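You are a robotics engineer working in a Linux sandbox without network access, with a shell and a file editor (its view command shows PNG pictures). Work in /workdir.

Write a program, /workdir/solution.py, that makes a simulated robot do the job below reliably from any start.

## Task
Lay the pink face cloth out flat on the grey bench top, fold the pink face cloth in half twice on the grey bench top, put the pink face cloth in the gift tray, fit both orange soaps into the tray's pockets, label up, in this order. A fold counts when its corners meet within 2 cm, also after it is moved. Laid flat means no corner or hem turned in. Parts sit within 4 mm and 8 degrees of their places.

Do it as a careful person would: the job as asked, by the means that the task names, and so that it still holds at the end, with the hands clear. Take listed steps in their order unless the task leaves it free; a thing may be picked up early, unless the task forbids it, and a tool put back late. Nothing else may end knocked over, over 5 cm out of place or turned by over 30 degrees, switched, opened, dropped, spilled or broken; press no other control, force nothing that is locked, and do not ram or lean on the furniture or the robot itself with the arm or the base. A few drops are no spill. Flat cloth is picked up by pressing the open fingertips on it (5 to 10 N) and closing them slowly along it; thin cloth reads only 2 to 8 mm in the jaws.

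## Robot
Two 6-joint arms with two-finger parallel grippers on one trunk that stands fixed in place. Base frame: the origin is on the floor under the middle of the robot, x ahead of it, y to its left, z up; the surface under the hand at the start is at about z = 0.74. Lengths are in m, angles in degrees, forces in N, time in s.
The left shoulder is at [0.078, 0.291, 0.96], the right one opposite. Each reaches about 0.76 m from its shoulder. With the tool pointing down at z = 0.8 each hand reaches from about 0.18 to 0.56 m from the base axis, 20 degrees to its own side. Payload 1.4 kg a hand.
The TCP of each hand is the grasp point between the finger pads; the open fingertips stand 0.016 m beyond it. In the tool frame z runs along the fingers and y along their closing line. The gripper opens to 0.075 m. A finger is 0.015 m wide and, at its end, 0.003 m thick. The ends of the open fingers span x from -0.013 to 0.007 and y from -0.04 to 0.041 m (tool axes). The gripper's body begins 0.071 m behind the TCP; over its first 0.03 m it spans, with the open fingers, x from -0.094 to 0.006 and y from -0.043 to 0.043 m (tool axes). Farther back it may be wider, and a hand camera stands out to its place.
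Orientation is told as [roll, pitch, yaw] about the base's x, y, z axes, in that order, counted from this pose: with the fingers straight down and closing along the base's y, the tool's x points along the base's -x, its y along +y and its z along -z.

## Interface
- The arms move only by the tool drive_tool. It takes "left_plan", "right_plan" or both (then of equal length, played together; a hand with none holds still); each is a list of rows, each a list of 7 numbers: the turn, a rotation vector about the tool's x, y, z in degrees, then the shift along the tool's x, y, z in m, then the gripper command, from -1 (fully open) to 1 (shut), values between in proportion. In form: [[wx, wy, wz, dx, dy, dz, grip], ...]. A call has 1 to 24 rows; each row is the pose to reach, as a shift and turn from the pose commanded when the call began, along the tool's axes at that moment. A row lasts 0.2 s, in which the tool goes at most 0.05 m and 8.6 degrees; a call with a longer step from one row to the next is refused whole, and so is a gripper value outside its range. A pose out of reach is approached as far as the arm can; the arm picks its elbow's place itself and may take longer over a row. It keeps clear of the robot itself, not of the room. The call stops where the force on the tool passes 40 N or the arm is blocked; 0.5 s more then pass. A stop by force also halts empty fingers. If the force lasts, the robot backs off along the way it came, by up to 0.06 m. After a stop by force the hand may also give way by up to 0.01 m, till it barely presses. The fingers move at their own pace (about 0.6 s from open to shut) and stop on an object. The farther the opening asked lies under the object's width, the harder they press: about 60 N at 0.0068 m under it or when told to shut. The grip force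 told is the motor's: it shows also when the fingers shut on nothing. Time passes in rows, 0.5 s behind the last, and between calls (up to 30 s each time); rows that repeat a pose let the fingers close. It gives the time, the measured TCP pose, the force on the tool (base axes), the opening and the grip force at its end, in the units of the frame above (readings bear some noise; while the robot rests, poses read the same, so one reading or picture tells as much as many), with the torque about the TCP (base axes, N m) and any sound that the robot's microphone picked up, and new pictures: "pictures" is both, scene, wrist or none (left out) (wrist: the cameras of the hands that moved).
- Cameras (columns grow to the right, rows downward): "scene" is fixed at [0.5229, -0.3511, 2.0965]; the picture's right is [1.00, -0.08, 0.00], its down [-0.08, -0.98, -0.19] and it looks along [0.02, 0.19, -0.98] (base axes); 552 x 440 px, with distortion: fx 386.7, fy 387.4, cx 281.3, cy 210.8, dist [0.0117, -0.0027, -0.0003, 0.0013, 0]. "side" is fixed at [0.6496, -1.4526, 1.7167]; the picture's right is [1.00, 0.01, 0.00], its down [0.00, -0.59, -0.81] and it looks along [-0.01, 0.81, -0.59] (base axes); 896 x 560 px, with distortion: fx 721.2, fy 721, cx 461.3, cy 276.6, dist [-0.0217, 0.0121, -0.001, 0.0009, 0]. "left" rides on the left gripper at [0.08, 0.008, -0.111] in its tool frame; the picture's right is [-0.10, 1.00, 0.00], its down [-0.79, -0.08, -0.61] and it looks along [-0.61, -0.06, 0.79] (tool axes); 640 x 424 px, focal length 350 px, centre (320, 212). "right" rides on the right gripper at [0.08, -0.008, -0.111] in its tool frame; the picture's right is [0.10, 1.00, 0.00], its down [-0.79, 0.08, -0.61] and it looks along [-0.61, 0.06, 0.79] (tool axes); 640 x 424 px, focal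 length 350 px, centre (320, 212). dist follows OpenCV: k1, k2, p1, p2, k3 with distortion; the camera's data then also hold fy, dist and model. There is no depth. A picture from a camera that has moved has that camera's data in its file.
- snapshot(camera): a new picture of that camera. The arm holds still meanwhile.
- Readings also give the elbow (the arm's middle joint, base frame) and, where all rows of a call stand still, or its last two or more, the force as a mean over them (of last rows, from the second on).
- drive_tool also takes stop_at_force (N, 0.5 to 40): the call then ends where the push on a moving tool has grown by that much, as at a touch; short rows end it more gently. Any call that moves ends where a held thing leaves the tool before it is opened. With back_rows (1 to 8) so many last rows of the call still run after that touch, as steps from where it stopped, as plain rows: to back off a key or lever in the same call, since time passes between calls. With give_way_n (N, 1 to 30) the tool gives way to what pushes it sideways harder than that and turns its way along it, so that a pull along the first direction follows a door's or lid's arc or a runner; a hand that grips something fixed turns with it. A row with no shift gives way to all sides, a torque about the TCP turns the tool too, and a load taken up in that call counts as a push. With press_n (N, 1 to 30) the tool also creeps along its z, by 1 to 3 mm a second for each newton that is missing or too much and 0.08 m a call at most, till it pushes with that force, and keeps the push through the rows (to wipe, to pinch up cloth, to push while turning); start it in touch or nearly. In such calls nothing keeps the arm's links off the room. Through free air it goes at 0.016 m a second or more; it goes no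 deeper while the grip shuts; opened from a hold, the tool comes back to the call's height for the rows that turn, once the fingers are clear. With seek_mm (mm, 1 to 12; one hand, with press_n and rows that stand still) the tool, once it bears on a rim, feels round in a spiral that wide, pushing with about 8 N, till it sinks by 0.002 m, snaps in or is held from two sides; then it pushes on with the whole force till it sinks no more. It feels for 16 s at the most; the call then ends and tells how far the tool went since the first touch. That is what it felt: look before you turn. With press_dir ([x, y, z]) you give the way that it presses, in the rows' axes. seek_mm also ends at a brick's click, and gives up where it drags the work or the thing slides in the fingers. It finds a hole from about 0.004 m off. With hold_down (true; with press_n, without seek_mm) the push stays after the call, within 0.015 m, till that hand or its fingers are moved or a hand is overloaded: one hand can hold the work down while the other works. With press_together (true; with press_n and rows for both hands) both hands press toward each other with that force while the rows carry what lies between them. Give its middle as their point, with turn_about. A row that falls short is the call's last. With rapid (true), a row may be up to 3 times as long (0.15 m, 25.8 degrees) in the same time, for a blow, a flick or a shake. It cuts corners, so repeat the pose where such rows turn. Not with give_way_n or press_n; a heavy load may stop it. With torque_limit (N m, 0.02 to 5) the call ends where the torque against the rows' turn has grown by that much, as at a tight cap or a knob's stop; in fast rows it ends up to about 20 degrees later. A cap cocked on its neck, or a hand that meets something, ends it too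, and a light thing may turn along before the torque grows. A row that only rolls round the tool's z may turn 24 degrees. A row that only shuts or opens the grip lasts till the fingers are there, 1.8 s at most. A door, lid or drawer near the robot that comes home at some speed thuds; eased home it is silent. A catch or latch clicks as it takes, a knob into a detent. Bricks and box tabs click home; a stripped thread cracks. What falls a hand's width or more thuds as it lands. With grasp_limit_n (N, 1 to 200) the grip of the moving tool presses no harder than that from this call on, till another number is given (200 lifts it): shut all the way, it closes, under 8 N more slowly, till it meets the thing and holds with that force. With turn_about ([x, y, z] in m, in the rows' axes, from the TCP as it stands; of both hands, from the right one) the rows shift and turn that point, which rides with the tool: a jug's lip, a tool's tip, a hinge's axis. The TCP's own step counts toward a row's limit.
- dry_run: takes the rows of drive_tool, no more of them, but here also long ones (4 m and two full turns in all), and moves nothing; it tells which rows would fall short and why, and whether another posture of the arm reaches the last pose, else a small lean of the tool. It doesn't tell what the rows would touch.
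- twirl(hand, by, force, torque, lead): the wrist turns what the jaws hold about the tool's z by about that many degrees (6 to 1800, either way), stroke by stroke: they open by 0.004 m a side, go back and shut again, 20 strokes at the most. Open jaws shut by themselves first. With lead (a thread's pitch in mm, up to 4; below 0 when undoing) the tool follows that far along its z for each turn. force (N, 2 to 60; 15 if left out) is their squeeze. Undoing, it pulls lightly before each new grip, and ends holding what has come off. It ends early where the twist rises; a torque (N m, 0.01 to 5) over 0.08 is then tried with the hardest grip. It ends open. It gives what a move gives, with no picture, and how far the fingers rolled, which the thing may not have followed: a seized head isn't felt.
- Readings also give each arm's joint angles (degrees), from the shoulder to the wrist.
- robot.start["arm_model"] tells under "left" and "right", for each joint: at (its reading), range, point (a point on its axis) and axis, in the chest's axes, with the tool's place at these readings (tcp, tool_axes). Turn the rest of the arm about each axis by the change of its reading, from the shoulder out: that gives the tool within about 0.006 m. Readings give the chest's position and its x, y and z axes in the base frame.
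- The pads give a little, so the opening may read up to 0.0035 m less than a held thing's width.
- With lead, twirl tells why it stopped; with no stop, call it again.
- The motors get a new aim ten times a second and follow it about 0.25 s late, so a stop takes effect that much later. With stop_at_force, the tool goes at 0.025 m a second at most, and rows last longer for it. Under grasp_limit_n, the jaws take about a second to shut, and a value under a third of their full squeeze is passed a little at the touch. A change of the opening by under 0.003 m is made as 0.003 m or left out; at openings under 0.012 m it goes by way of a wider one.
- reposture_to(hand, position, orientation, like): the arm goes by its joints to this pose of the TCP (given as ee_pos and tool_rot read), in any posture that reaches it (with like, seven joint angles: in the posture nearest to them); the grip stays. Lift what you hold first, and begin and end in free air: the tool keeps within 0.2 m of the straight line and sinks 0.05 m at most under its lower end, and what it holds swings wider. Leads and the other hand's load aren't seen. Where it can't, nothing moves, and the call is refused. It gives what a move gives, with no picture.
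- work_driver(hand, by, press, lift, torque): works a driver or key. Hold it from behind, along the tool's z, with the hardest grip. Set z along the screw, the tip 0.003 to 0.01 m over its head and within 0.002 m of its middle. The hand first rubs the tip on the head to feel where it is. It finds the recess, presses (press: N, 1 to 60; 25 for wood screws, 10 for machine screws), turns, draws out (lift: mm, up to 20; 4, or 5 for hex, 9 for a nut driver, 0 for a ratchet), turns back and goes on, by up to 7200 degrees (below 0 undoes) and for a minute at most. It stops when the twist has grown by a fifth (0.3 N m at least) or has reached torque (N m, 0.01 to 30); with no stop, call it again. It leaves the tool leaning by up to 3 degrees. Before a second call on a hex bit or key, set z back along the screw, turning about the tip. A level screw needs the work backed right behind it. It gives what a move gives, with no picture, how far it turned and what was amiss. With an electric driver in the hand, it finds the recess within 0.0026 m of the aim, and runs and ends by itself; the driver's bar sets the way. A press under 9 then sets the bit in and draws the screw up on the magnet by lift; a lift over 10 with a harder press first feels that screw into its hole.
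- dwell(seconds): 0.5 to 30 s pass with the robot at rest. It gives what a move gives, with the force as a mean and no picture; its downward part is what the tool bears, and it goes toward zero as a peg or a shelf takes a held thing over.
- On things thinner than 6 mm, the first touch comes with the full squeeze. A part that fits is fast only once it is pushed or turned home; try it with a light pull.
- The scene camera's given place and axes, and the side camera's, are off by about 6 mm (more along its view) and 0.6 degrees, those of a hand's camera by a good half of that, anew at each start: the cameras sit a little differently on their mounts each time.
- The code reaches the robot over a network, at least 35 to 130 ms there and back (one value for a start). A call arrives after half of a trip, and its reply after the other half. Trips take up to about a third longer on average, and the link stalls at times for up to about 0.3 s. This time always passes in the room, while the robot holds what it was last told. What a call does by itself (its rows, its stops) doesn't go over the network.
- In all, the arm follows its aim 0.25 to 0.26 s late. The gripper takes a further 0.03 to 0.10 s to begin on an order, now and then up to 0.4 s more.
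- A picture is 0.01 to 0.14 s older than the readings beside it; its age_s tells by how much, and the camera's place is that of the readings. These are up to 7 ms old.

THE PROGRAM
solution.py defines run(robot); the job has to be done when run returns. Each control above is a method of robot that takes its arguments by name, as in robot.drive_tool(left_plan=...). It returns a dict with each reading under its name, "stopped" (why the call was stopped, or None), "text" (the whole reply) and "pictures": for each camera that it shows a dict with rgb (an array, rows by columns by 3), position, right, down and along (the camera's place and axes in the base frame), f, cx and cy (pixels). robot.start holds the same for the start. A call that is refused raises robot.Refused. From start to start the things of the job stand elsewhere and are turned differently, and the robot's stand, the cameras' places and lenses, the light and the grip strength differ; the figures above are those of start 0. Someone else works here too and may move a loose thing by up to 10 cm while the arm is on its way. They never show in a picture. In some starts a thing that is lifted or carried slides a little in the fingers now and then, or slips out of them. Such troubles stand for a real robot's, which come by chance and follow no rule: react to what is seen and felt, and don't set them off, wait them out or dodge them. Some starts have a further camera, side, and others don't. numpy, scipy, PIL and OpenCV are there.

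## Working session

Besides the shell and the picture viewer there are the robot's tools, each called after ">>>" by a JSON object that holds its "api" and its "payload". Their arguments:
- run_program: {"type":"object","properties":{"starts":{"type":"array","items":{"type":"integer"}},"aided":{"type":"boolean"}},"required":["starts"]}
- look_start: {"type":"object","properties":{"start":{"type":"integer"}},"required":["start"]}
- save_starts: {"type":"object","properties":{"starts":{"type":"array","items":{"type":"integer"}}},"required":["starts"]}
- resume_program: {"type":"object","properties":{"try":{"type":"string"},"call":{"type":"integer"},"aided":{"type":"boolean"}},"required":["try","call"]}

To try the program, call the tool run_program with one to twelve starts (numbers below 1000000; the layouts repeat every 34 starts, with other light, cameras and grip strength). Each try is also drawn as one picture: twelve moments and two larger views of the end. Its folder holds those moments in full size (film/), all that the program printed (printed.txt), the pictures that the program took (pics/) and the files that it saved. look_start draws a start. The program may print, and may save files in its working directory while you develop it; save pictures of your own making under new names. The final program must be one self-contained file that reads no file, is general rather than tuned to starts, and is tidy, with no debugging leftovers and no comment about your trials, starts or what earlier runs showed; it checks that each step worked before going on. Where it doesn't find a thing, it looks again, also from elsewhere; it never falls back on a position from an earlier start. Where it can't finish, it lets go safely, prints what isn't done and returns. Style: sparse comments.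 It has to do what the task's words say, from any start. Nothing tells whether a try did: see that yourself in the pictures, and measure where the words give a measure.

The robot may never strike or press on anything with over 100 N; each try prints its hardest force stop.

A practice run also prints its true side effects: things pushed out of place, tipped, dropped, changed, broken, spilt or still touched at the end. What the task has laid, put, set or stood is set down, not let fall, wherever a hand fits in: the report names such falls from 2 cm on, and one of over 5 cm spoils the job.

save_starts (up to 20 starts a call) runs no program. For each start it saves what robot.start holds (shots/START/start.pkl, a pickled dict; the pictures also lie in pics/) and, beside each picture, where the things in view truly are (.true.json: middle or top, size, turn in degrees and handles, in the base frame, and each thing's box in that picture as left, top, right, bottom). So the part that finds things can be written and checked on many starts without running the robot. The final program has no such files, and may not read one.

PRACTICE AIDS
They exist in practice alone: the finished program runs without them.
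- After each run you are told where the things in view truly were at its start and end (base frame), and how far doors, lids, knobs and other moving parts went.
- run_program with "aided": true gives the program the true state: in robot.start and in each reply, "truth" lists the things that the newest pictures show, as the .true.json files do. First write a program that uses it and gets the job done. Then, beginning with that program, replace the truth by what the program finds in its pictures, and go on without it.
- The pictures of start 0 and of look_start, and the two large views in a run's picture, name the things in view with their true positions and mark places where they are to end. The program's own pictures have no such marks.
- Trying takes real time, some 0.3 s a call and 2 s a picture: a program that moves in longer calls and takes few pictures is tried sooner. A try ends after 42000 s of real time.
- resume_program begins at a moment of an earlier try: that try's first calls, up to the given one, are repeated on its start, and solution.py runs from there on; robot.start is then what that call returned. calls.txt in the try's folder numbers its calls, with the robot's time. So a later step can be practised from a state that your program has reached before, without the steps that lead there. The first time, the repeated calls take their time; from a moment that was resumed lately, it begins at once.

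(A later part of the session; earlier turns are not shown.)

```bash
cd /workdir; cat src/a_base.py src/c_rig.py
```

```text
"""Spread a face cloth, fold it twice, lay it in the gift tray and seat two soaps."""
import itertools
import math
import re

import cv2
import numpy as np
from scipy.optimize import least_squares
from scipy.spatial.transform import Rotation as Rot

BENCH = 0.74
TIP = 0.016
SPAN = 0.075
CLOTH = 0.265
SIGN = {'left': 1.0, 'right': -1.0}
HANDS = tuple(SIGN)
UP = np.array([0.0, 0.0, 1.0])
DOWN = np.diag([-1.0, 1.0, -1.0])


class Failed(Exception):
    """A step that did not work."""


# ---------------------------------------------------------------- geometry

def norm(v):
    return float(np.linalg.norm(v))


def unit(v):
    return np.asarray(v, float) / max(norm(v), 1e-9)


def bearing(v):
    return math.degrees(math.atan2(v[1], v[0]))


def heading(a):
    return np.array([math.cos(math.radians(a)), math.sin(math.radians(a))])


def left_of(v):
    return np.array([-v[1], v[0]])


def wrap(a, period=360):
    return (a + period / 2) % period - period / 2


def rx(a):
    c, s = math.cos(a), math.sin(a)
    return np.array([[1, 0, 0], [0, c, -s], [0, s, c]])


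def ry(a):
    c, s = math.cos(a), math.sin(a)
    return np.array([[c, 0, s], [0, 1, 0], [-s, 0, c]])


def rz(a):
    c, s = math.cos(a), math.sin(a)
    return np.array([[c, -s, 0], [s, c, 0], [0, 0, 1]])


def turn_of(vector):
    return cv2.Rodrigues(np.asarray(vector, float))[0]


def turn_between(a, b):
    return Rot.from_matrix(a.T @ b).as_rotvec()


def tool(yaw, pitch=0.0, roll=0.0):
    """Fingers down and closing across `yaw`; pitch points them along it, roll to its left."""
    return rz(math.radians(yaw)) @ rx(math.radians(roll)) @ ry(-math.radians(pitch)) @ DOWN


def over(xy, height, R):
    """TCP position that has the fingertips `height` above the bench at xy."""
    return np.array([xy[0], xy[1], BENCH + height]) - TIP * R[:, 2]


def tips(p, R):
    return p + TIP * R[:, 2]


# ---------------------------------------------------------------- arm model

UPPER, FORE, WRIST, BEND = 0.264, 0.2522, 0.0737, math.radians(13.76)
HAND = np.array([0.044, 0.0, 0.1666])
LIMITS = np.radians([[-144, 169], [-84, 114], [38, 171], [-82, 82], [7, 173], [-112, 112]])
STIFFNESS = np.array([80.0, 80.0, 80.0, 10.0, 10.0, 10.0])
FRICTION = np.radians([0.3, 1.2, 0.9, 0.65, 0.4, 0.55])
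# Spheres round the gripper, the wrist and the camera: tool x, y, z and radius.
BULK = np.array([[0, 0.03, 0, 0.012], [0, -0.03, 0, 0.012], [-0.02, 0.04, -0.09, 0.022],
                 [-0.02, -0.04, -0.09, 0.022], [-0.06, 0, -0.095, 0.045],
                 [-0.044, 0, -0.1666, 0.069], [0.09, 0, -0.111, 0.02]])
PLATFORM = np.array([0.175, 0.41, 0.865])


def base_of(hand):
    return np.array([0.06, 0.3 * SIGN[hand], 0.96])


def forward(hand, q):
    """TCP position, orientation and position Jacobian at joint angles q."""
    s = SIGN[hand]
    A = rz(-s * q[0])

    def link(a):
        return A[:, 0] * math.sin(a) + UP * math.cos(a)

    shoulder = base_of(hand) + 0.02 * A[:, 0]
    elbow = shoulder + UPPER * link(q[1])
    knuckle = elbow + FORE * link(q[1] + q[2] - BEND)
    pitch = q[1] + q[2] + q[3]
    wrist = knuckle + WRIST * link(pitch)
    B = A @ ry(pitch - math.pi)
    C = B @ rx(s * (q[4] - math.pi / 2))
    R = C @ rz(s * q[5]) @ DOWN
    p = wrist + R @ HAND
    axes = np.array([-s * UP, A[:, 1], A[:, 1], A[:, 1], s * B[:, 0], s * C[:, 2]])
    points = np.array([base_of(hand), shoulder, elbow, knuckle, wrist, wrist])
    return p, R, np.cross(axes, p - points).T


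def inverse(hand, p, R):
    s = SIGN[hand]
    w = p - R @ HAND - base_of(hand)
    azimuth = math.atan2(w[1], w[0])
    M = rz(-azimuth) @ R @ DOWN
    pitch = math.atan2(M[0, 2], M[2, 2]) + math.pi
    x = math.hypot(w[0], w[1]) - 0.02 - WRIST * math.sin(pitch)
    z = w[2] - WRIST * math.cos(pitch)
    k = (x * x + z * z - UPPER ** 2 - FORE ** 2) / (2 * UPPER * FORE)
    if abs(k) > 1:
        return None
    bend = math.acos(k)
    lift = math.atan2(x, z) - math.atan2(FORE * math.sin(bend), UPPER + FORE * k)
    side = math.asin(-max(-1.0, min(1.0, M[1, 2])))
    return np.array([-s * azimuth, lift, bend + BEND, pitch - lift - bend - BEND,
                     s * side + math.pi / 2, s * math.atan2(M[1, 0], M[1, 1])])


def reaches(hand, p, R):
    q = inverse(hand, p, R)
    if q is None or (q < LIMITS[:, 0]).any() or (q > LIMITS[:, 1]).any():
        return False
    centres = p + BULK[:, :3] @ R.T
    beyond = np.maximum(np.c_[centres[:, 0], abs(centres[:, 1]), centres[:, 2]] - PLATFORM, 0)
    post = np.linalg.norm(centres[:, :2] - base_of(hand)[:2], axis=1) - 0.06
    return bool((np.minimum(np.linalg.norm(beyond, axis=1), post) > BULK[:, 3]).all())


def gap_between(a, b):
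    """Free room between two grippers at poses a and b."""
    ca, cb = a[0] + BULK[:, :3] @ a[1].T, b[0] + BULK[:, :3] @ b[1].T
    return float((np.linalg.norm(ca[:, None] - cb, axis=2) - BULK[:, 3, None] - BULK[:, 3]).min())


def leaning(hand, xy, height, R):
    """The pose nearest to R with the fingertips at a place, leaning as far as the reach needs."""
    out = unit(np.asarray(xy) - base_of(hand)[:2])
    axis = np.array([out[1], -out[0], 0])
    for twist in (0, 10, -10, 20, -20, 35, -35):
        for tilt in [*range(0, 76, 2), *range(-2, -30, -2)]:
            Q = turn_of(axis * math.radians(tilt)) @ rz(math.radians(twist)) @ R
            if reaches(hand, over(xy, height, Q), Q):
                return over(xy, height, Q), Q
    raise Failed(f'the {hand} hand cannot reach [{xy[0]:.2f}, {xy[1]:.2f}]')


def grasps(hand, xy, wanted, slack=0):
    """Ways to set the fingertips down at xy, near one of the (yaw, roll) wanted: (cost, orientation)."""
    found = []
    margin = 0.012 * unit(np.asarray(xy) - base_of(hand)[:2])
    for rank, (yaw, roll) in enumerate(wanted):
        for off in range(-slack, slack + 1, 10 if slack > 20 else 5):
            for pitch in range(-32, 37, 4):
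                R = tool(yaw + off, pitch, roll)
                if all(reaches(hand, over(xy + k * margin, z, R), R) for k, z in ((-0.5, -0.02), (1, 0), (1, 0.04))):
                    found.append((abs(off) + 0.7 * abs(pitch) + 12 * rank, R))
    return sorted(found, key=lambda f: f[0])


def across(direction):
    """Both ways of closing the fingers across a direction."""
    return [(bearing(direction), 0), (bearing(direction) + 180, 0)]


def along(inward, lean):
    """Both ways of closing the fingers along a direction, pointing into it by `lean`."""
    return [(bearing(inward) - 90, lean), (bearing(inward) + 90, -lean)]


def yaw_of(R):
    return bearing(R[:, 1]) - 90


def pitch_of(R):
    return math.degrees(math.asin(R[:2, 2] @ heading(yaw_of(R))))


# ---------------------------------------------------------------- motion

class Arm:
    """What one arm was told, what it is meant to do, and how it lags."""

    def __init__(self, pose, width):
        self.sent = self.goal = pose
        self.width = width
        self.adrift = False
        self.side = np.zeros(6)
        self.lead = np.array([-FRICTION, FRICTION])
        self.mounts = []
        self.grey = None


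class Rig:
    """Moves the hands through absolute poses, leading each joint by its friction."""

    def __init__(self, robot):
        self.robot = robot
        self.reply = robot.start
        self.scene = None, None
        self.has_side = 'side' in self.reply.get('pictures', {})
        self.arms = {h: Arm(self.pose(h), 0.0 if self.squeeze(h) > 3 else self.width(h)) for h in HANDS}
        for hand in HANDS:
            if hand in self.reply.get('pictures', {}):
                self.hand_view(hand)

    def pose(self, hand):
        R = Rot.from_euler('xyz', self.reply[hand + '_tool_rot'], degrees=True).as_matrix() @ DOWN
        return np.array(self.reply[hand + '_ee_pos'], float), R

    def width(self, hand):
        return self.reply[hand + '_width']

    def squeeze(self, hand):
        return self.reply[hand + '_finger_force']

    def aims(self, hand, poses, push):
        arm = self.arms[hand]
        before, aims = inverse(hand, *arm.goal), []
        for p, R, width in poses:
            q = inverse(hand, p, R)
            if q is not None and before is not None:
                arm.side = np.clip(arm.side + (q - before) / math.radians(0.25), -1, 1)
                lead = arm.lead.mean(0) + arm.side * (arm.lead[1] - arm.lead[0]) / 2
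                if push:
                    lead = lead - push * forward(hand, q)[2][2] / STIFFNESS
                p, R, _ = forward(hand, q + lead)
            aims.append((p, R, width))
            before = q
        return aims

    @staticmethod
    def subdivide(starts, paths, step, degrees):
        rows, now = {h: [] for h in paths}, dict(starts)
        for stops in zip(*paths.values()):
            legs, count = {}, 1
            for hand, stop in zip(paths, stops):
                p0, R0, w0 = now[hand]
                now[hand] = p, R, w = [old if new is None else new for old, new in zip(now[hand], stop)]
                legs[hand] = p0, R0, w0, p - p0, turn_between(R0, R), w - w0
                count = max(count, math.ceil(norm(p - p0) / step - 1e-6),
                            math.ceil(math.degrees(norm(legs[hand][4])) / degrees - 1e-6))
            for hand, (p0, R0, w0, dp, dr, dw) in legs.items():
                rows[hand] += [(p0 + f * dp, R0 @ turn_of(f * dr), w0 + f * dw)
                               for f in np.arange(1, count + 1) / count]
        return rows

    def plans(self, rows):
        plans = {}
        for hand, poses in rows.items():
            (p0, R0), before = self.arms[hand].sent, np.zeros(3)
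            plan = plans[hand + '_plan'] = []
            for p, R, width in poses:
                turn = np.degrees(turn_between(R0, R))
                before = min((turn, turn - 360 * unit(turn)), key=lambda t: norm(t - before))
                plan.append(np.r_[before, R0.T @ (p - p0), np.clip(round(1 - 2 * width / SPAN, 4), -1, 1)].tolist())
        return plans

    def feasible(self, rows):
        sparse = {h: r[::-math.ceil(len(r) / 24)][::-1] for h, r in rows.items()}
        text = self.robot.dry_run(**self.plans(sparse))['text']
        if 'fall short' in text: log('  | DRY', text[:200])  #DEV
        return 'fall short' not in text

    def move(self, paths, step=0.03, push=0.0, hold=0, check=False, pictures=None, **options):
        """Play paths of (position, orientation, opening), None keeping a value; True if not cut short."""
        arms = {h: self.arms[h] for h in paths}
        sides = {h: a.side for h, a in arms.items()}
        pace = 3 if options.get('rapid') else 1
        poses = self.subdivide({h: (*a.goal, a.width) for h, a in arms.items()}, paths, step, 7.5 * pace)
        aims = {h: self.aims(h, poses[h], push) for h in arms}
        rows = self.subdivide({h: (*a.sent, a.width) for h, a in arms.items()}, aims, 0.049 * pace, 8.4 * pace)
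        if check and not self.feasible(rows):
            for hand, arm in arms.items():
                arm.side = sides[hand]
            return False
        rows = {h: r + r[-1:] * hold for h, r in rows.items()}
        left = len(next(iter(rows.values())))
        while left:
            done = min(left, 24)
            extra = {'pictures': pictures} if pictures and done == left else {}
            self.reply = self.robot.drive_tool(**self.plans({h: r[:done] for h, r in rows.items()}),
                                               **options, **extra)
            dev_reply(self.reply)  #DEV
            short = re.findall(r'out of reach.*?row (\d+).*?short by ([\d.]+) m', self.reply['text'])
            if short:
                done = min(int(row) for row, _ in short)
            for hand, arm in arms.items():
                *arm.sent, arm.width = rows[hand][done - 1]
                arm.adrift |= bool(short)
            if self.reply['stopped'] or any(float(by) > 0.003 for _, by in short):
                for hand, arm in arms.items():
                    arm.goal, arm.side = self.pose(hand), np.zeros(6)
                    if self.reply['stopped']:
                        arm.sent = arm.goal
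                return False
            rows, left = {h: r[done:] for h, r in rows.items()}, left - done
        for hand, arm in arms.items():
            arm.goal = poses[hand][-1][:2]
        return True

    def stay(self, hands, rows=1, **options):
        return self.move({h: [(None, None, None)] * rows for h in hands}, **options)

    def grip(self, hands, width, **options):
        return self.move({h: [(None, None, width)] for h in hands}, **options)

    def travel(self, goals, width=None, then=None, **options):
        """Go to poses through free air along the joints' own arcs, and on through `then`."""
        paths = {}
        for hand, goal in goals.items():
            q0, q1 = inverse(hand, *self.arms[hand].goal), inverse(hand, *goal)
            paths[hand] = [(*goal, width)] if q0 is None else (q0, q1)
        count = 1
        for hand, ends in paths.items():
            if len(ends) == 2:
                (p0, R0), (p1, R1) = self.arms[hand].goal, goals[hand]
                count = max(count, math.ceil(norm(p1 - p0) / 0.037),
                            math.ceil(math.degrees(norm(turn_between(R0, R1))) / 7))
        for hand, ends in paths.items():
            if len(ends) == 2:
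                floor = min(self.arms[hand].goal[0][2], goals[hand][0][2])
                steps = [forward(hand, ends[0] + (ends[1] - ends[0]) * k / count)[:2] for k in range(1, count + 1)]
                paths[hand] = [(np.r_[p[:2], max(p[2], floor)], R, width) for p, R in steps]
            else:
                paths[hand] = ends * count
            paths[hand] += then[hand] if then else []
        return self.move(paths, step=0.044, check=True, **options)

    def settle(self, hands, within=0.002, tries=3, **options):
        """Work off what the joints' friction has left of the error."""
        for _ in range(tries):
            astray = []
            for hand in hands:
                arm, now = self.arms[hand], self.pose(hand)
                if norm(now[0] - arm.goal[0]) < within and norm(turn_between(now[1], arm.goal[1])) < 0.02:
                    continue
                wanted, reached = inverse(hand, *arm.goal), inverse(hand, *now)
                if wanted is None or reached is None:
                    continue
                astray.append(hand)
                for j, error in enumerate(wanted - reached):
                    if abs(error) > math.radians(0.07):
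                        if abs(arm.side[j]) > 0.9:
                            arm.lead[int(arm.side[j] > 0), j] += 0.9 * error
                        arm.side[j] = math.copysign(1, error)
                arm.lead = np.clip(arm.lead, np.array([-FRICTION, FRICTION]) - 0.025,
                                   np.array([-FRICTION, FRICTION]) + 0.025)
            if not astray:
                break
            self.stay(hands, 2, **options)

    def rise(self, hands, height, width=None):
        """Straight up until the fingertips are that high."""
        paths = {}
        for hand in hands:
            p, R = self.arms[hand].goal
            end = tips(p, R)
            if end[2] < BENCH + height - 0.002:
                paths[hand] = [(*leaning(hand, end[:2], height, R), width)]
        return self.move(paths) if paths else True

    def park(self, hands=HANDS):
        """Out of the way at the sides, with open fingers."""
        goals = {}
        for hand in hands:
            R = tool(55 * SIGN[hand])
            goal = over((0.21, 0.53 * SIGN[hand]), 0.17, R), R
            if norm(self.arms[hand].goal[0] - goal[0]) > 0.01:
                goals[hand] = goal
        self.rise(goals, 0.1)
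        if goals and not self.travel(goals, SPAN):
            for hand in goals:
                self.arms[hand].adrift = True
        for hand, (p, R) in goals.items():
            arm = self.arms[hand]
            if arm.adrift:
                rpy = Rot.from_matrix(R @ DOWN).as_euler('xyz', degrees=True)
                try:
                    self.reply = self.robot.reposture_to(hand=hand, position=p.tolist(), orientation=rpy.tolist())
                except self.robot.Refused:
                    continue
                dev_show(self, hand, 'reposture')  #DEV
                arm.sent = arm.goal = self.pose(hand) if self.reply['stopped'] else (p, R)
                arm.side, arm.adrift = np.zeros(6), False

    def hand_view(self, hand):
        """The hand camera's picture in the last reply, placed by the fingertips that it shows."""
        if hand not in self.reply.get('pictures', {}):
            self.stay([hand], pictures='wrist')
        arm, view = self.arms[hand], View(self.reply['pictures'][hand])
        p, R = self.pose(hand)
        if self.width(hand) > 0.035 and self.squeeze(hand) < 2:
            error = view.mount_error(p, R, self.width(hand))
            if error is not None:
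                arm.mounts.append(error)
        if arm.mounts:
            view.at = view.at + R @ np.median(arm.mounts, 0)
        view.hide_gripper(p, R, self.width(hand))
        view.balance()
        return view

    def fixed_view(self, camera='scene'):
        reply = self.robot.snapshot(camera=camera)
        dev_reply(reply)  #DEV
        view = View(reply['pictures'][camera])
        ahead = [[0.3, -0.3, BENCH], [0.75, -0.3, BENCH], [0.75, 0.35, BENCH], [0.3, 0.35, BENCH]]
        region = cv2.fillConvexPoly(np.zeros_like(view.seen), view.pixels(ahead).astype(np.int32), 1)
        view.balance(region > 0)
        return view

    def outlooks(self):
        """Views of the bench: the scene camera's first, then those from elsewhere."""
        self.park()
        if self.scene[0] is not self.reply:
            self.scene = self.reply, self.fixed_view()
        yield self.scene[1]
        yield self.fixed_view()
        if self.has_side:
            yield self.fixed_view('side')
        for y in (0.25, 0.0):
            for hand in HANDS:
                R = tool(0, 55)
                if self.travel({hand: leaning(hand, (0.4, y * SIGN[hand]), 0.4, R)}, hold=1, pictures='wrist'):
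                    view = self.hand_view(hand)
                    self.park()
                    yield view

    def search(self, finder, what):
        for view in self.outlooks():
            found = finder(view)
            if found:
                return found
        raise Failed(f'{what} is not to be seen')
```

```bash
cd /workdir; cat src/b_vision.py src/g_run.py src/x33.py src/x31.py src/z_dev.py keys.py
```

```text
# ---------------------------------------------------------------- pictures

# Corners of a finger in the tool frame, y counted outward from its pad.
FINGER = np.array([[0.008, 0, 0.016], [0.008, 0.003, 0.016], [-0.013, 0, 0.016], [-0.013, 0.003, 0.016],
                   [0.007, 0.025, -0.05], [0.007, -0.001, -0.05], [-0.05, -0.001, -0.05],
                   [-0.04, 0.028, -0.05], [0.007, 0.025, -0.075]])
HOUSING = np.array([[x, y, z] for x in (0.006, -0.09) for y in (-0.046, 0.046) for z in (-0.056, -0.1)])


class View:
    """A picture with its camera, and its colours as measured against the grey bench."""

    def __init__(self, picture):
        self.rgb = np.asarray(picture['rgb'], np.float32)
        self.at = np.array(picture['position'], float)
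        u, _, vt = np.linalg.svd([picture['right'], picture['down'], picture['along']])
        self.axes = u @ vt
        self.K = np.array([[picture['f'], 0, picture['cx']],
                           [0, picture.get('fy') or picture['f'], picture['cy']], [0, 0, 1.0]])
        self.dist = np.array(np.zeros(5) if picture.get('dist') is None else picture['dist'], float)
        self.seen = np.ones(self.rgb.shape[:2], np.uint8)
        self.grey = None

    def pixels(self, points):
        c = (np.asarray(points, float) - self.at) @ self.axes.T
        depth = np.maximum(c[..., 2], 1e-3)
        x, y = c[..., 0] / depth, c[..., 1] / depth
        k1, k2, p1, p2, k3 = self.dist
        r2 = np.minimum(x * x + y * y, 2.0)
        g = 1 + r2 * (k1 + r2 * (k2 + r2 * k3))
        x, y = x * g + 2 * p1 * x * y + p2 * (r2 + 2 * x * x), y * g + p1 * (r2 + 2 * y * y) + 2 * p2 * x * y
        return np.stack([self.K[0, 0] * x + self.K[0, 2], self.K[1, 1] * y + self.K[1, 2]], -1)

    def hide(self, points):
        hull = cv2.convexHull(self.pixels(points).astype(np.int32))
        cv2.fillConvexPoly(self.seen, hull, 0)
        cv2.polylines(self.seen, [hull], True, 0, 4)

    def hide_gripper(self, p, R, width):
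        for part in [HOUSING] + [(FINGER + [0, width / 2, 0]) * [1, s, 1] for s in (1, -1)]:
            self.hide(p + part @ R.T)

    def hide_pink(self):
        r, g, b = cv2.split(cv2.blur(self.rgb, (5, 5)) / self.grey)
        pink = (r > 1.1 * g) & (g - b < 0.03 * g + 0.4 * (r - g))
        pink = cv2.morphologyEx(pink.astype(np.uint8), cv2.MORPH_OPEN, np.ones((7, 7), np.uint8))
        self.seen[cv2.dilate(pink, np.ones((9, 9), np.uint8)) > 0] = 0

    def mount_error(self, p, R, width):
        """How far the camera sits from its given place, in tool axes, going by the fingertips."""
        ends = p + np.array([[0.007, s * (width / 2 + 0.0016), TIP] for s in (1, -1)]) @ R.T
        grey = cv2.GaussianBlur(self.rgb.mean(2), (0, 0), 0.8)
        found = []
        for u, v in self.pixels(ends).astype(int):
            window = grey[v - 30:v + 40, u - 32:u + 33]
            dark, bright = np.percentile(window, (4, 60))
            labels = cv2.connectedComponents((window < (dark + bright) / 2).astype(np.uint8))[1]
            rows, columns = np.nonzero(labels == np.bincount(labels[-1], minlength=2)[1:].argmax() + 1)
            if bright < 1.6 * dark or not len(rows) or rows.min() < 3:
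                return None
            end = columns[rows < rows.min() + 3]
            if np.ptp(end) > 14:
                return None
            found.append([u - 32 + end.mean(), v - 30 + rows.min() - 0.5])
        fit = least_squares(lambda d: (self.pixels(ends - R @ d) - found).ravel(), np.zeros(3), x_scale=0.001)
        return fit.x if abs(fit.fun).max() < 4 and norm(fit.x) < 0.015 else None

    def balance(self, region=None):
        """Take the commonest nearly colourless tone as the bench's grey."""
        rgb = cv2.blur(self.rgb, (5, 5))
        use = (self.seen > 0) if region is None else region
        px = rgb[use & (rgb.max(2) < 250) & (rgb.min(2) > 45)][::3]
        ab = np.log(px[:, [0, 2]] / px[:, 1:2])
        plain = (ab[:, 0] < 0.12) & (abs(ab[:, 1] + 0.03) < 0.18) & (ab[:, 0] > -0.22)
        self.grey = np.median(px[plain], 0) if plain.sum() > 200 else np.full(3, 160.0)


class Patch:
    """A view redrawn from straight above on a level plane; columns run along x, rows along y."""

    def __init__(self, view, low, high, res, z=BENCH + 0.003):
        self.low, self.res = np.array(low, float), res
        xs, ys = np.meshgrid(np.arange(low[0], high[0], res), np.arange(low[1], high[1], res))
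        uv = view.pixels(np.stack([xs, ys, np.full_like(xs, z)], -1)).astype(np.float32)
        rgb = cv2.remap(view.rgb, uv, None, cv2.INTER_LINEAR, borderMode=cv2.BORDER_REPLICATE)
        self.seen = cv2.remap(view.seen, uv, None, cv2.INTER_NEAREST) > 0
        self.xy = np.stack([xs, ys], -1)
        rgb = cv2.GaussianBlur(rgb, (0, 0), 0.8)
        self.glare = rgb[..., 0] > 249
        rgb = rgb * (view.grey[1] / view.grey)
        self.light = rgb[..., 1] / view.grey[1]
        self.red = (rgb[..., 0] - rgb[..., 1]) / (rgb[..., 1] + 12)
        self.yellow = (rgb[..., 1] - rgb[..., 2]) / (rgb[..., 1] + 12)
        self.rgb = rgb  #DEV

    def place(self, px):
        return self.low + np.asarray(px, float) * self.res

    def pink(self):
        level = np.where(self.yellow < 0.03 + 0.4 * self.red, self.red, 0).astype(np.float32)
        size = int(0.03 / self.res) | 1
        smooth = cv2.blur(level, (size // 5 | 1, size // 5 | 1))
        peak = cv2.dilate(smooth, np.ones((size, size), np.uint8))
        # The cloth is the first thing to be overexposed, and then loses its colour.
        mask = (level > np.clip(0.5 * peak, 0.06, 0.17)) | (self.glare & (self.yellow < 0.09))
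        mask &= self.seen & (self.light > 0.2)
        return cv2.morphologyEx(mask.astype(np.uint8), cv2.MORPH_OPEN, np.ones((3, 3), np.uint8))

    def wood(self):
        return ramp(self.yellow, 0.08, 0.18) * ramp(self.red, -0.08, -0.02) * self.seen

    def mean_over(self, level, yaw, *boxes):
        """At each place, the mean level in boxes (x, y, half length, half width) turned by yaw."""
        half = int(max(math.hypot(abs(x) + a, abs(y) + b) for x, y, a, b in boxes) / self.res) + 2
        xy = np.stack(np.meshgrid(*[np.arange(-half, half + 1) * self.res] * 2), -1)
        u, v = xy @ heading(yaw), xy @ heading(yaw + 90)
        kernel = sum(np.clip(0.5 + np.minimum(a - abs(u - x), b - abs(v - y)) / self.res, 0, 1)
                     for x, y, a, b in boxes)
        return cv2.filter2D(level.astype(np.float32), -1, kernel / kernel.sum(), borderType=cv2.BORDER_CONSTANT)


def ramp(level, start, end):
    return np.clip((level - start) / (end - start), 0, 1)


def fit_line(points):
    middle = points.mean(0)
    return middle, np.linalg.svd(points - middle, full_matrices=False)[2][0]


def crossing(a, b):
    return a[0] + a[1] * np.linalg.solve(np.c_[a[1], -b[1]], b[0] - a[0])[0]


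class Corner:
    def __init__(self, index, xy, inward, angle):
        self.index, self.xy, self.inward, self.angle = index, xy, inward, angle


class Outline:
    """The cloth's silhouette: points 2 mm apart, anticlockwise, and its corners."""

    STEP = 0.002

    def __init__(self, points):
        if cv2.contourArea(points.astype(np.float32), True) < 0:
            points = points[::-1]
        points = sum(np.roll(points, k, 0) for k in range(-2, 3)) / 5
        ring = np.vstack([points, points[:1]])
        run = np.r_[0, np.cumsum(np.linalg.norm(np.diff(ring, axis=0), axis=1))]
        at = np.arange(0, run[-1], self.STEP)
        self.points = np.c_[np.interp(at, run, ring[:, 0]), np.interp(at, run, ring[:, 1])]
        m = cv2.moments((self.points * 1000).astype(np.float32))
        self.area = m['m00'] / 1e6
        self.centre = np.array([m['m10'], m['m01']]) / m['m00'] / 1000
        self.corners = self.find_corners()

    def stretch(self, a, b):
        return self.points[np.arange(a, b + 1) % len(self.points)]

    def find_corners(self):
        pts = self.points
        ahead = np.roll(pts, -14, 0) - np.roll(pts, -3, 0)
        behind = np.roll(pts, 3, 0) - np.roll(pts, 14, 0)
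        bend = wrap(np.degrees(np.arctan2(ahead[:, 1], ahead[:, 0]) - np.arctan2(behind[:, 1], behind[:, 0])))
        bend = sum(np.roll(bend, k) for k in range(-3, 4)) / 7
        peak = np.max([np.roll(bend, k) for k in range(-12, 13)], 0)
        corners = []
        for i in np.flatnonzero((bend >= peak) & (bend > 38)):
            inward = unit(unit(ahead[i]) - unit(behind[i]))
            near = self.stretch(i - 6, i + 6)
            k = int(np.argmin(near @ inward))
            corners.append(Corner(i + k - 6, near[k], inward, 180 - bend[i]))
        return corners

    def between(self, a, b):
        return self.stretch(a.index, a.index + (b.index - a.index) % len(self.points))

    def bulge(self, a, b):
        """How far the outline strays from the straight line from corner a on to corner b."""
        return float(abs((self.between(a, b) - a.xy) @ left_of(unit(b.xy - a.xy))).max())

    def quad(self):
        """The four crossings of the sides of the enclosing rectangle, each side fitted by itself."""
        box = cv2.boxPoints(cv2.minAreaRect((self.points * 1000).astype(np.float32))) / 1000
        if cv2.contourArea(box.astype(np.float32), True) < 0:
            box = box[::-1]
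        ends = [int(np.argmin(np.linalg.norm(self.points - c, axis=1))) for c in box]
        lines = []
        for a, b in zip(ends, ends[1:] + ends[:1]):
            side = self.stretch(a, a + (b - a) % len(self.points))
            lines.append(fit_line(side[len(side) // 10:len(side) - len(side) // 10]))
        return np.array([crossing(lines[i - 1], lines[i]) for i in range(4)])

    def is_like(self, other):
        return np.linalg.norm(self.points[::5, None] - other.points, axis=2).min(1).mean() < 0.005

    def is_flat(self):
        if self.area < 0.955 * CLOTH ** 2:
            return False
        quad = self.quad()
        sides = np.linalg.norm(quad - np.roll(quad, 1, 0), axis=1)
        cut = max(np.linalg.norm(self.points - c, axis=1).min() for c in quad)
        return sides.min() > 0.955 * CLOTH and cut < 0.011

    def is_folded(self, length, width):
        """Whether it is about a rectangle of these shares of the cloth's side."""
        if not -0.02 < self.area / CLOTH ** 2 - length * width < 0.075:
            return False
        quad = self.quad()
        sides = np.sort(np.linalg.norm(quad - np.roll(quad, 1, 0), axis=1))
        return abs(sides - 0.01 - CLOTH * np.repeat([width, length], 2)).max() < 0.035


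def find_cloth(view):
    patch = Patch(view, (0.05, -0.85), (1.0, 0.95), 0.0015)
    mask = cv2.morphologyEx(patch.pink(), cv2.MORPH_CLOSE, np.ones((3, 3), np.uint8))
    contours = cv2.findContours(mask, cv2.RETR_EXTERNAL, cv2.CHAIN_APPROX_NONE)[0]
    best, most = None, 0.03
    for contour in contours:
        if 0.006 < cv2.contourArea(contour) * patch.res ** 2 < 1.4 * CLOTH ** 2:
            inside = cv2.drawContours(np.zeros_like(mask), [contour], 0, 1, -1) > 0
            pinkness = np.percentile(patch.red[inside] - patch.yellow[inside], 80)
            if pinkness > most:
                best, most = contour, pinkness
    return None if best is None else Outline(patch.place(best[:, 0]))


def match_outline(view, points, xy, radius, search, z):
    """Where a hand camera sees the stretch of the outline round xy: the shift, or None."""
    res, half = 0.001, 1.5 * radius + search
    patch = Patch(view, xy - half, xy + half, res, BENCH + z)
    sample = np.where(patch.seen, 2.0 * patch.pink() - 1, 0)
    pad = int(search / res)
    drawn = np.zeros(np.add(sample.shape, 2 * pad), np.uint8)
    cv2.fillPoly(drawn, [np.round(((points - patch.low) / res + pad) * 8).astype(np.int32)], 1, shift=3)
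    drawn = 2 * drawn.astype(np.float32) - 1
    shifts = (pad - np.stack(np.meshgrid(np.arange(2 * pad + 1), np.arange(2 * pad + 1)), -1)) * res
    shift = np.zeros(2)
    for spread in (max(radius, 0.8 * search), radius, radius):
        weight = np.exp(-((patch.xy - xy - shift) ** 2).sum(-1) / (2 * spread ** 2)) * patch.seen
        if (weight * (sample > 0)).sum() < 0.03 * weight.sum():
            return None
        score = cv2.matchTemplate(drawn, (sample * weight / weight.sum()).astype(np.float32), cv2.TM_CCORR)
        best = np.unravel_index(np.argmax(score - 0.015 * (shifts ** 2).sum(-1) / search ** 2), score.shape)
        shift = shifts[best]
    DBG['match'] = round(float(score[best]), 2)  #DEV
    return shift if score[best] > 0.7 and abs(shift).max() < search else None


def span_of(view, xy, way, out, heights):
    """The length of a fold's lower part from its free end to its crease, along the side near xy; or None."""
    span = 0.0
    for ahead, z in zip((way, -way), heights):
        patch = Patch(view, xy - 0.17, xy + 0.17, 0.0008, BENCH + z)
        mask = cv2.morphologyEx(patch.pink(), cv2.MORPH_CLOSE, np.ones((5, 5), np.uint8))
        contours = cv2.findContours(mask, cv2.RETR_EXTERNAL, cv2.CHAIN_APPROX_NONE)[0]
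        if not contours:
            return None
        x, y = np.array([ahead, out]) @ (patch.place(max(contours, key=cv2.contourArea)[:, 0]) - xy).T
        end = abs(y - 0.015) < 0.05
        end &= x > x[end].max(initial=0) - 0.02
        depth = y[end].max(initial=0) - y
        lane = end & (depth > 0.025) & (depth < 0.06)
        if not lane.any():
            return None
        span += np.median(x[lane])
    return span


def run(robot):
    rig = Rig(robot)
    cloth, soaps = Cloth(rig), Soaps(rig)
    left = ['folding the cloth and putting it in the tray', 'fitting the soaps']
    try:
        for step in (cloth.finish, soaps.fill):
            step()
            left.pop(0)
    except (Failed, robot.Refused) as why:
        print(f'Not done: {" and ".join(left)} ({why}).')
    try:
        cloth.let_go()
        rig.park()
    except (Failed, robot.Refused) as why:
        print(f'The hands could not be parked ({why}).')
real_run=run
def run(robot):
    dev_reply(robot.start); VAR['cap']=CAP
    Soaps.fill=lambda self:None
    try: real_run(robot)
    except Exception: log('  | EXC',traceback.format_exc()[-600:])
    log('END',NOW[0],dev_misfit())
CAP=450
real_run=run
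def run(robot):
    dev_reply(robot.start); VAR['cap']=CAP
    try: real_run(robot)
    except Exception: log('  | EXC',traceback.format_exc()[-600:])
    log('END',NOW[0],dev_misfit())
CAP=420
import time, traceback
np.set_printoptions(precision=3, suppress=True, linewidth=220)
LOG = open('log.txt', 'w'); T0 = time.time(); TRUTH = {}; NOW = [0]; VAR = {}
def log(*a): print(*a, file=LOG, flush=True)
def dev_reply(r):
    NOW[0] = r.get('time_s', NOW[0])
    soaps = []
    for t in r.get('truth') or []:
        TRUTH[t['name']] = t
        if 'guest soap' in t['name']: soaps.append(t)
    if soaps: TRUTH['soaps'] = soaps
    extra = [l for l in r['text'].split('\n') if l.startswith(('stopped', 'left hand', 'right hand', 'sound', 'heard'))]
    if extra: log('  |', str(extra)[:230])
def dev_show(rig, hands, tag):
    for h in ([hands] if isinstance(hands, str) else hands):
        p, R = rig.pose(h); L = rig.reply
        log(f"  {tag:7s} t={L['time_s']:.0f} {h[0]} p={p} e={((p - rig.arms[h].goal[0]) * 1000).round(1)} rot={np.round(L[h + '_tool_rot'])} F={np.round(L.get(h + '_mean force', L[h + '_wrist_force']))} w={L[h + '_width']} ff={L[h + '_finger_force']}")
def dev_side(rig):
    try: dev_reply(rig.robot.snapshot(camera='side'))
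    except Exception: pass
def dev_outline(o):
    c = TRUTH.get('pink face cloth'); s = ''
    if c:
        oc = np.array(c['own_corners']); s = f"open={c['lies_open']} top={c['top_z']} oc={oc.round(3).tolist()}"
    log(f"LOOK t={NOW[0]:.0f}/{time.time() - T0:.0f} area={o.area / CLOTH ** 2:.2f} angles={[round(k.angle) for k in o.corners]} {s}")
def dev_gaps(tag, u, v):
    c = TRUTH.get('pink face cloth')
    if not c: return
    oc = np.array(c['own_corners']); B = np.array([u, v])
    log('GAPS', tag, ' '.join(f"{i}-{j}:{((B @ (oc[i, :2] - oc[j, :2])) * 1000).round().astype(int).tolist()}" for i, j in ((1, 0), (2, 3), (0, 3), (1, 2))), 'z', ((oc[:, 2] - BENCH) * 1000).round().astype(int).tolist(), 'max', round(1000 * max(norm(a[:2] - b[:2]) for a in oc for b in oc)))
def which(robot):
    k = np.array(robot.start['pictures']['scene']['position'])
    return min(KEYS, key=lambda i: np.linalg.norm(KEYS[i] - k))

def dev_pose(pose): return f"{(pose[0] * 1000).round(1)} {Rot.from_matrix(pose[1]).as_euler('xyz', degrees=True).round(1)}".replace('  ', ' ')
def dev_misfit():
    t = TRUTH.get('wooden gift tray')
    if not t: return ''
    tray = level_pose(t['centre'], 0.772, t['yaw'])
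    fits = [(misfit(level_pose(s['centre'], s['centre'][2], s['yaw']), tray, k), s['tilt']) for s in TRUTH.get('soaps', []) for k in (0, 1)]
    return ' '.join(f"true {(f[0][0] * 1000).round(1)} {f[0][1]:.0f} {f[1]}" for f in fits if norm(f[0][0][:2]) < 0.04) + f" tray {t['centre'][:2]} {t['yaw']}"

def dev_resync(rig):
    for h in HANDS:
        R = tool(55 * SIGN[h]); p = over((0.21, 0.53 * SIGN[h]), 0.17, R)
        rig.reply = rig.robot.reposture_to(hand=h, position=p.tolist(), orientation=Rot.from_matrix(R @ DOWN).as_euler('xyz', degrees=True).tolist())
        rig.arms[h].sent = rig.arms[h].goal = (p, R)
def true_pairs(u, v):
    """fold 1: {hand: top - bottom}"""
    oc = np.array(TRUTH['pink face cloth']['own_corners']); k = np.argsort(-oc[:, :2] @ v); out = {}
    for h, pair in zip(HANDS, (k[:2], k[2:])):
        b, t = pair[np.argsort(oc[pair, 2])]; out[h] = (t, b)
    return out
def dev_state(tag, u, v):
    c = TRUTH['pink face cloth']; oc = np.array(c['own_corners']); B = np.array([u, v]); P = VAR.get('pairs')
    if not P: return
    r = lambda a: np.round(np.asarray(a) * 1000).astype(int).tolist()
    A, Bq, C, D = P['right'][1], P['right'][0], P['left'][0], P['left'][1]
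    d = lambda i, j: r(B @ (oc[i, :2] - oc[j, :2]))
    far = norm(oc[A, :2] - oc[D, :2]) > 0.15
    log('ST', tag, f"B-A{d(Bq, A)} C-D{d(C, D)}" if far else f"B{d(Bq, A)} C{d(C, A)} D{d(D, A)} max={round(1000 * max(norm(a[:2] - b[:2]) for a in oc for b in oc))}",
        'z', r(oc[[A, Bq, C, D], 2] - BENCH), 'A', r(B @ oc[A, :2]), *(['D', r(B @ oc[D, :2])] if far else []), 'top', r(c['top_z'] - BENCH), f't={NOW[0]:.0f}')
    SHOTS.append((NOW[0], tag, oc[[A, Bq, C, D]].tolist())); __import__('json').dump(SHOTS, open('shots.json', 'w'))
SHOTS = []
dev_gaps = dev_state
def dev_track(tag, job, u, v):
    """own corners (ordered as at the flat look) and fingertips, in u, v"""
    oc = np.array(TRUTH['pink face cloth']['own_corners'])[VAR['order']]; B = np.array([u, v])
    r = lambda a: np.round(np.asarray(a) * 1000).astype(int).tolist()
    f = lambda p: r(np.r_[B @ p[:2], p[2] - BENCH])
    log('TR', tag, 'L tip', f(tips(*job.rig.pose('left'))), 'C', f(oc[0]), 'D', f(oc[3]), 'sh', r(B @ job.shift['left']), '| R tip', f(tips(*job.rig.pose('right'))), 'B', f(oc[1]), 'A', f(oc[2]), 'sh', r(B @ job.shift['right']), 'top', r(TRUTH['pink face cloth']['top_z'] - BENCH))
def dev_order(quad):
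    oc = np.array(TRUTH['pink face cloth']['own_corners'])[:, :2]
    VAR['order'] = k = [int(np.argmin(np.linalg.norm((oc - oc.mean(0)) - (q - quad.mean(0)), axis=1))) for q in quad]
    VAR['pairs'] = dict(left=(k[0], k[3]), right=(k[1], k[2]))
def dev_bite(job, spots, u, v):
    job.rig.stay(HANDS, pictures='wrist'); dev_reply(job.rig.robot.snapshot(camera='scene')); dev_track('pinch', job, u, v)
    oc = np.array(TRUTH['pink face cloth']['own_corners'])[VAR['order']]
    log('BITE', *[f"{h[0]} gauged {(s.at - s.mark) @ u * 1000:.0f} true {265 - (oc[j, :2] - oc[i, :2]) @ u * 1000:.0f}" for (h, s), (i, j) in zip(spots.items(), ((0, 3), (1, 2)))])
def dev_view(job, tag, hand, xy, way):
    P = VAR['pairs']; oc = np.array(TRUTH['pink face cloth']['own_corners'])[[P['right'][1], P['right'][0], P['left'][0], P['left'][1]]]
    rig = job.rig; pic = dict(rig.reply['pictures'][hand]); pic['rgb'] = np.asarray(pic['rgb'], np.uint8)
    __import__('pickle').dump(dict(pic=pic, pose=rig.pose(hand), hand=hand, xy=xy + job.shift[hand], way=way, oc=oc, mounts=rig.arms[hand].mounts, floor=job.floor[hand]), open(f'view_{tag}_{NOW[0]:.0f}.pkl', 'wb'))
    log('  view', tag, hand)

def dev_tray(job, o):
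    w = job.spine; c = points_of(job.tray, BED)[:2]; rel = (o.points - c) @ np.array([w, left_of(w)]).T
    log('BED along', (rel[:, 0].min() * 1000).round(), (rel[:, 0].max() * 1000).round(), 'across', (rel[:, 1].min() * 1000).round(), (rel[:, 1].max() * 1000).round(), 'area', round(o.area / CLOTH ** 2, 3), 'overhang', round(job.overhang(o.points), 3), 'tray', job.tray[0][:2].round(3))
def quiet(f):
    def g(*a, **k):
        try: return f(*a, **k)
        except (KeyError, TypeError): return None
    return g
dev_state, dev_track, dev_order, dev_misfit = map(quiet, (dev_state, dev_track, dev_order, dev_misfit))
def dev_crease(job, quad, u, v, turns):
    if not VAR.get('crease'): return
    rig, keep, out = job.rig, dict(job.shift), []
    for corner, s, R in ((quad[1], 1, turns[1]), (quad[0], -1, turns[0])):
        spot = Spot(corner + s * 0.04 * v + 0.035 * u, corner + s * 0.035 * v, R)
        above = lambda z: job.paths({'left': [spot.stop(0.053, z)]})
        rig.travel({'left': above(0.07)['left'][0][:2]}, 0.053, then=above(0.035), hold=1)
        rig.settle(['left'], 0.003, 2); rig.stay(['left'], pictures='wrist')
        c = job.sight('left', quad, spot.mark, 0.03, z=0.011)
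        out += [np.array([u, v]) @ (job.shift['left'] - keep['left']) * 1000 if c is not None else None]
        job.shift = dict(keep); rig.rise(['left'], 0.07)
    log('CREASE', out)
KEYS= {0: [0.5229, -0.3511, 2.0965], 1: [0.714, -0.3639, 2.1057], 2: [0.797, -0.1178, 2.093], 3: [0.4942, 0.3049, 2.0258], 4: [0.6223, -0.3479, 2.1127], 5: [0.4034, -0.0348, 2.1077], 6: [0.5946, 0.2754, 2.0359], 7: [0.5277, 0.2607, 2.0621], 8: [0.7397, -0.2101, 2.1163], 9: [0.6429, -0.1826, 2.1044], 10: [0.7607, 0.1437, 2.0873], 11: [0.8035, 0.1129, 2.0745], 12: [0.7441, -0.4067, 2.0466], 13: [0.3264, -0.0575, 2.0821], 14: [0.7221, 0.1651, 2.0787], 15: [0.4911, -0.2925, 2.0989], 16: [0.6945, -0.3607, 2.138], 17: [0.5243, -0.3061, 2.1474], 18: [0.1679, 0.4354, 2.1281], 19: [0.8094, 0.187, 2.0704], 20: [0.43, -0.2379, 2.1285], 21: [0.7866, 0.2136, 2.0382], 22: [0.6829, 0.2871, 2.0397], 23: [0.7053, 0.2442, 2.0534], 24: [0.7151, 0.3512, 2.0177], 25: [0.1763, 0.2641, 2.0189], 26: [0.6223, 0.2111, 2.0816], 27: [0.5901, 0.2713, 2.0471], 28: [0.7445, -0.4944, 2.0152], 29: [0.3325, 0.0525, 2.1316], 30: [0.454, 0.0749, 2.1238], 31: [0.2004, -0.1664, 2.0695], 32: [0.5699, -0.2863, 2.107], 33: [0.4721, 0.2937, 2.0472], 36: [0.6998, -0.043, 2.1057], 38: [0.4718, -0.3091, 2.1253], 39: [0.506, 0.1843, 2.097], 44: [0.5799, 0.1641, 2.1019], 53: [0.5375, 0.2268, 2.09], 63: [0.78, 0.0024, 2.1069]}
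```

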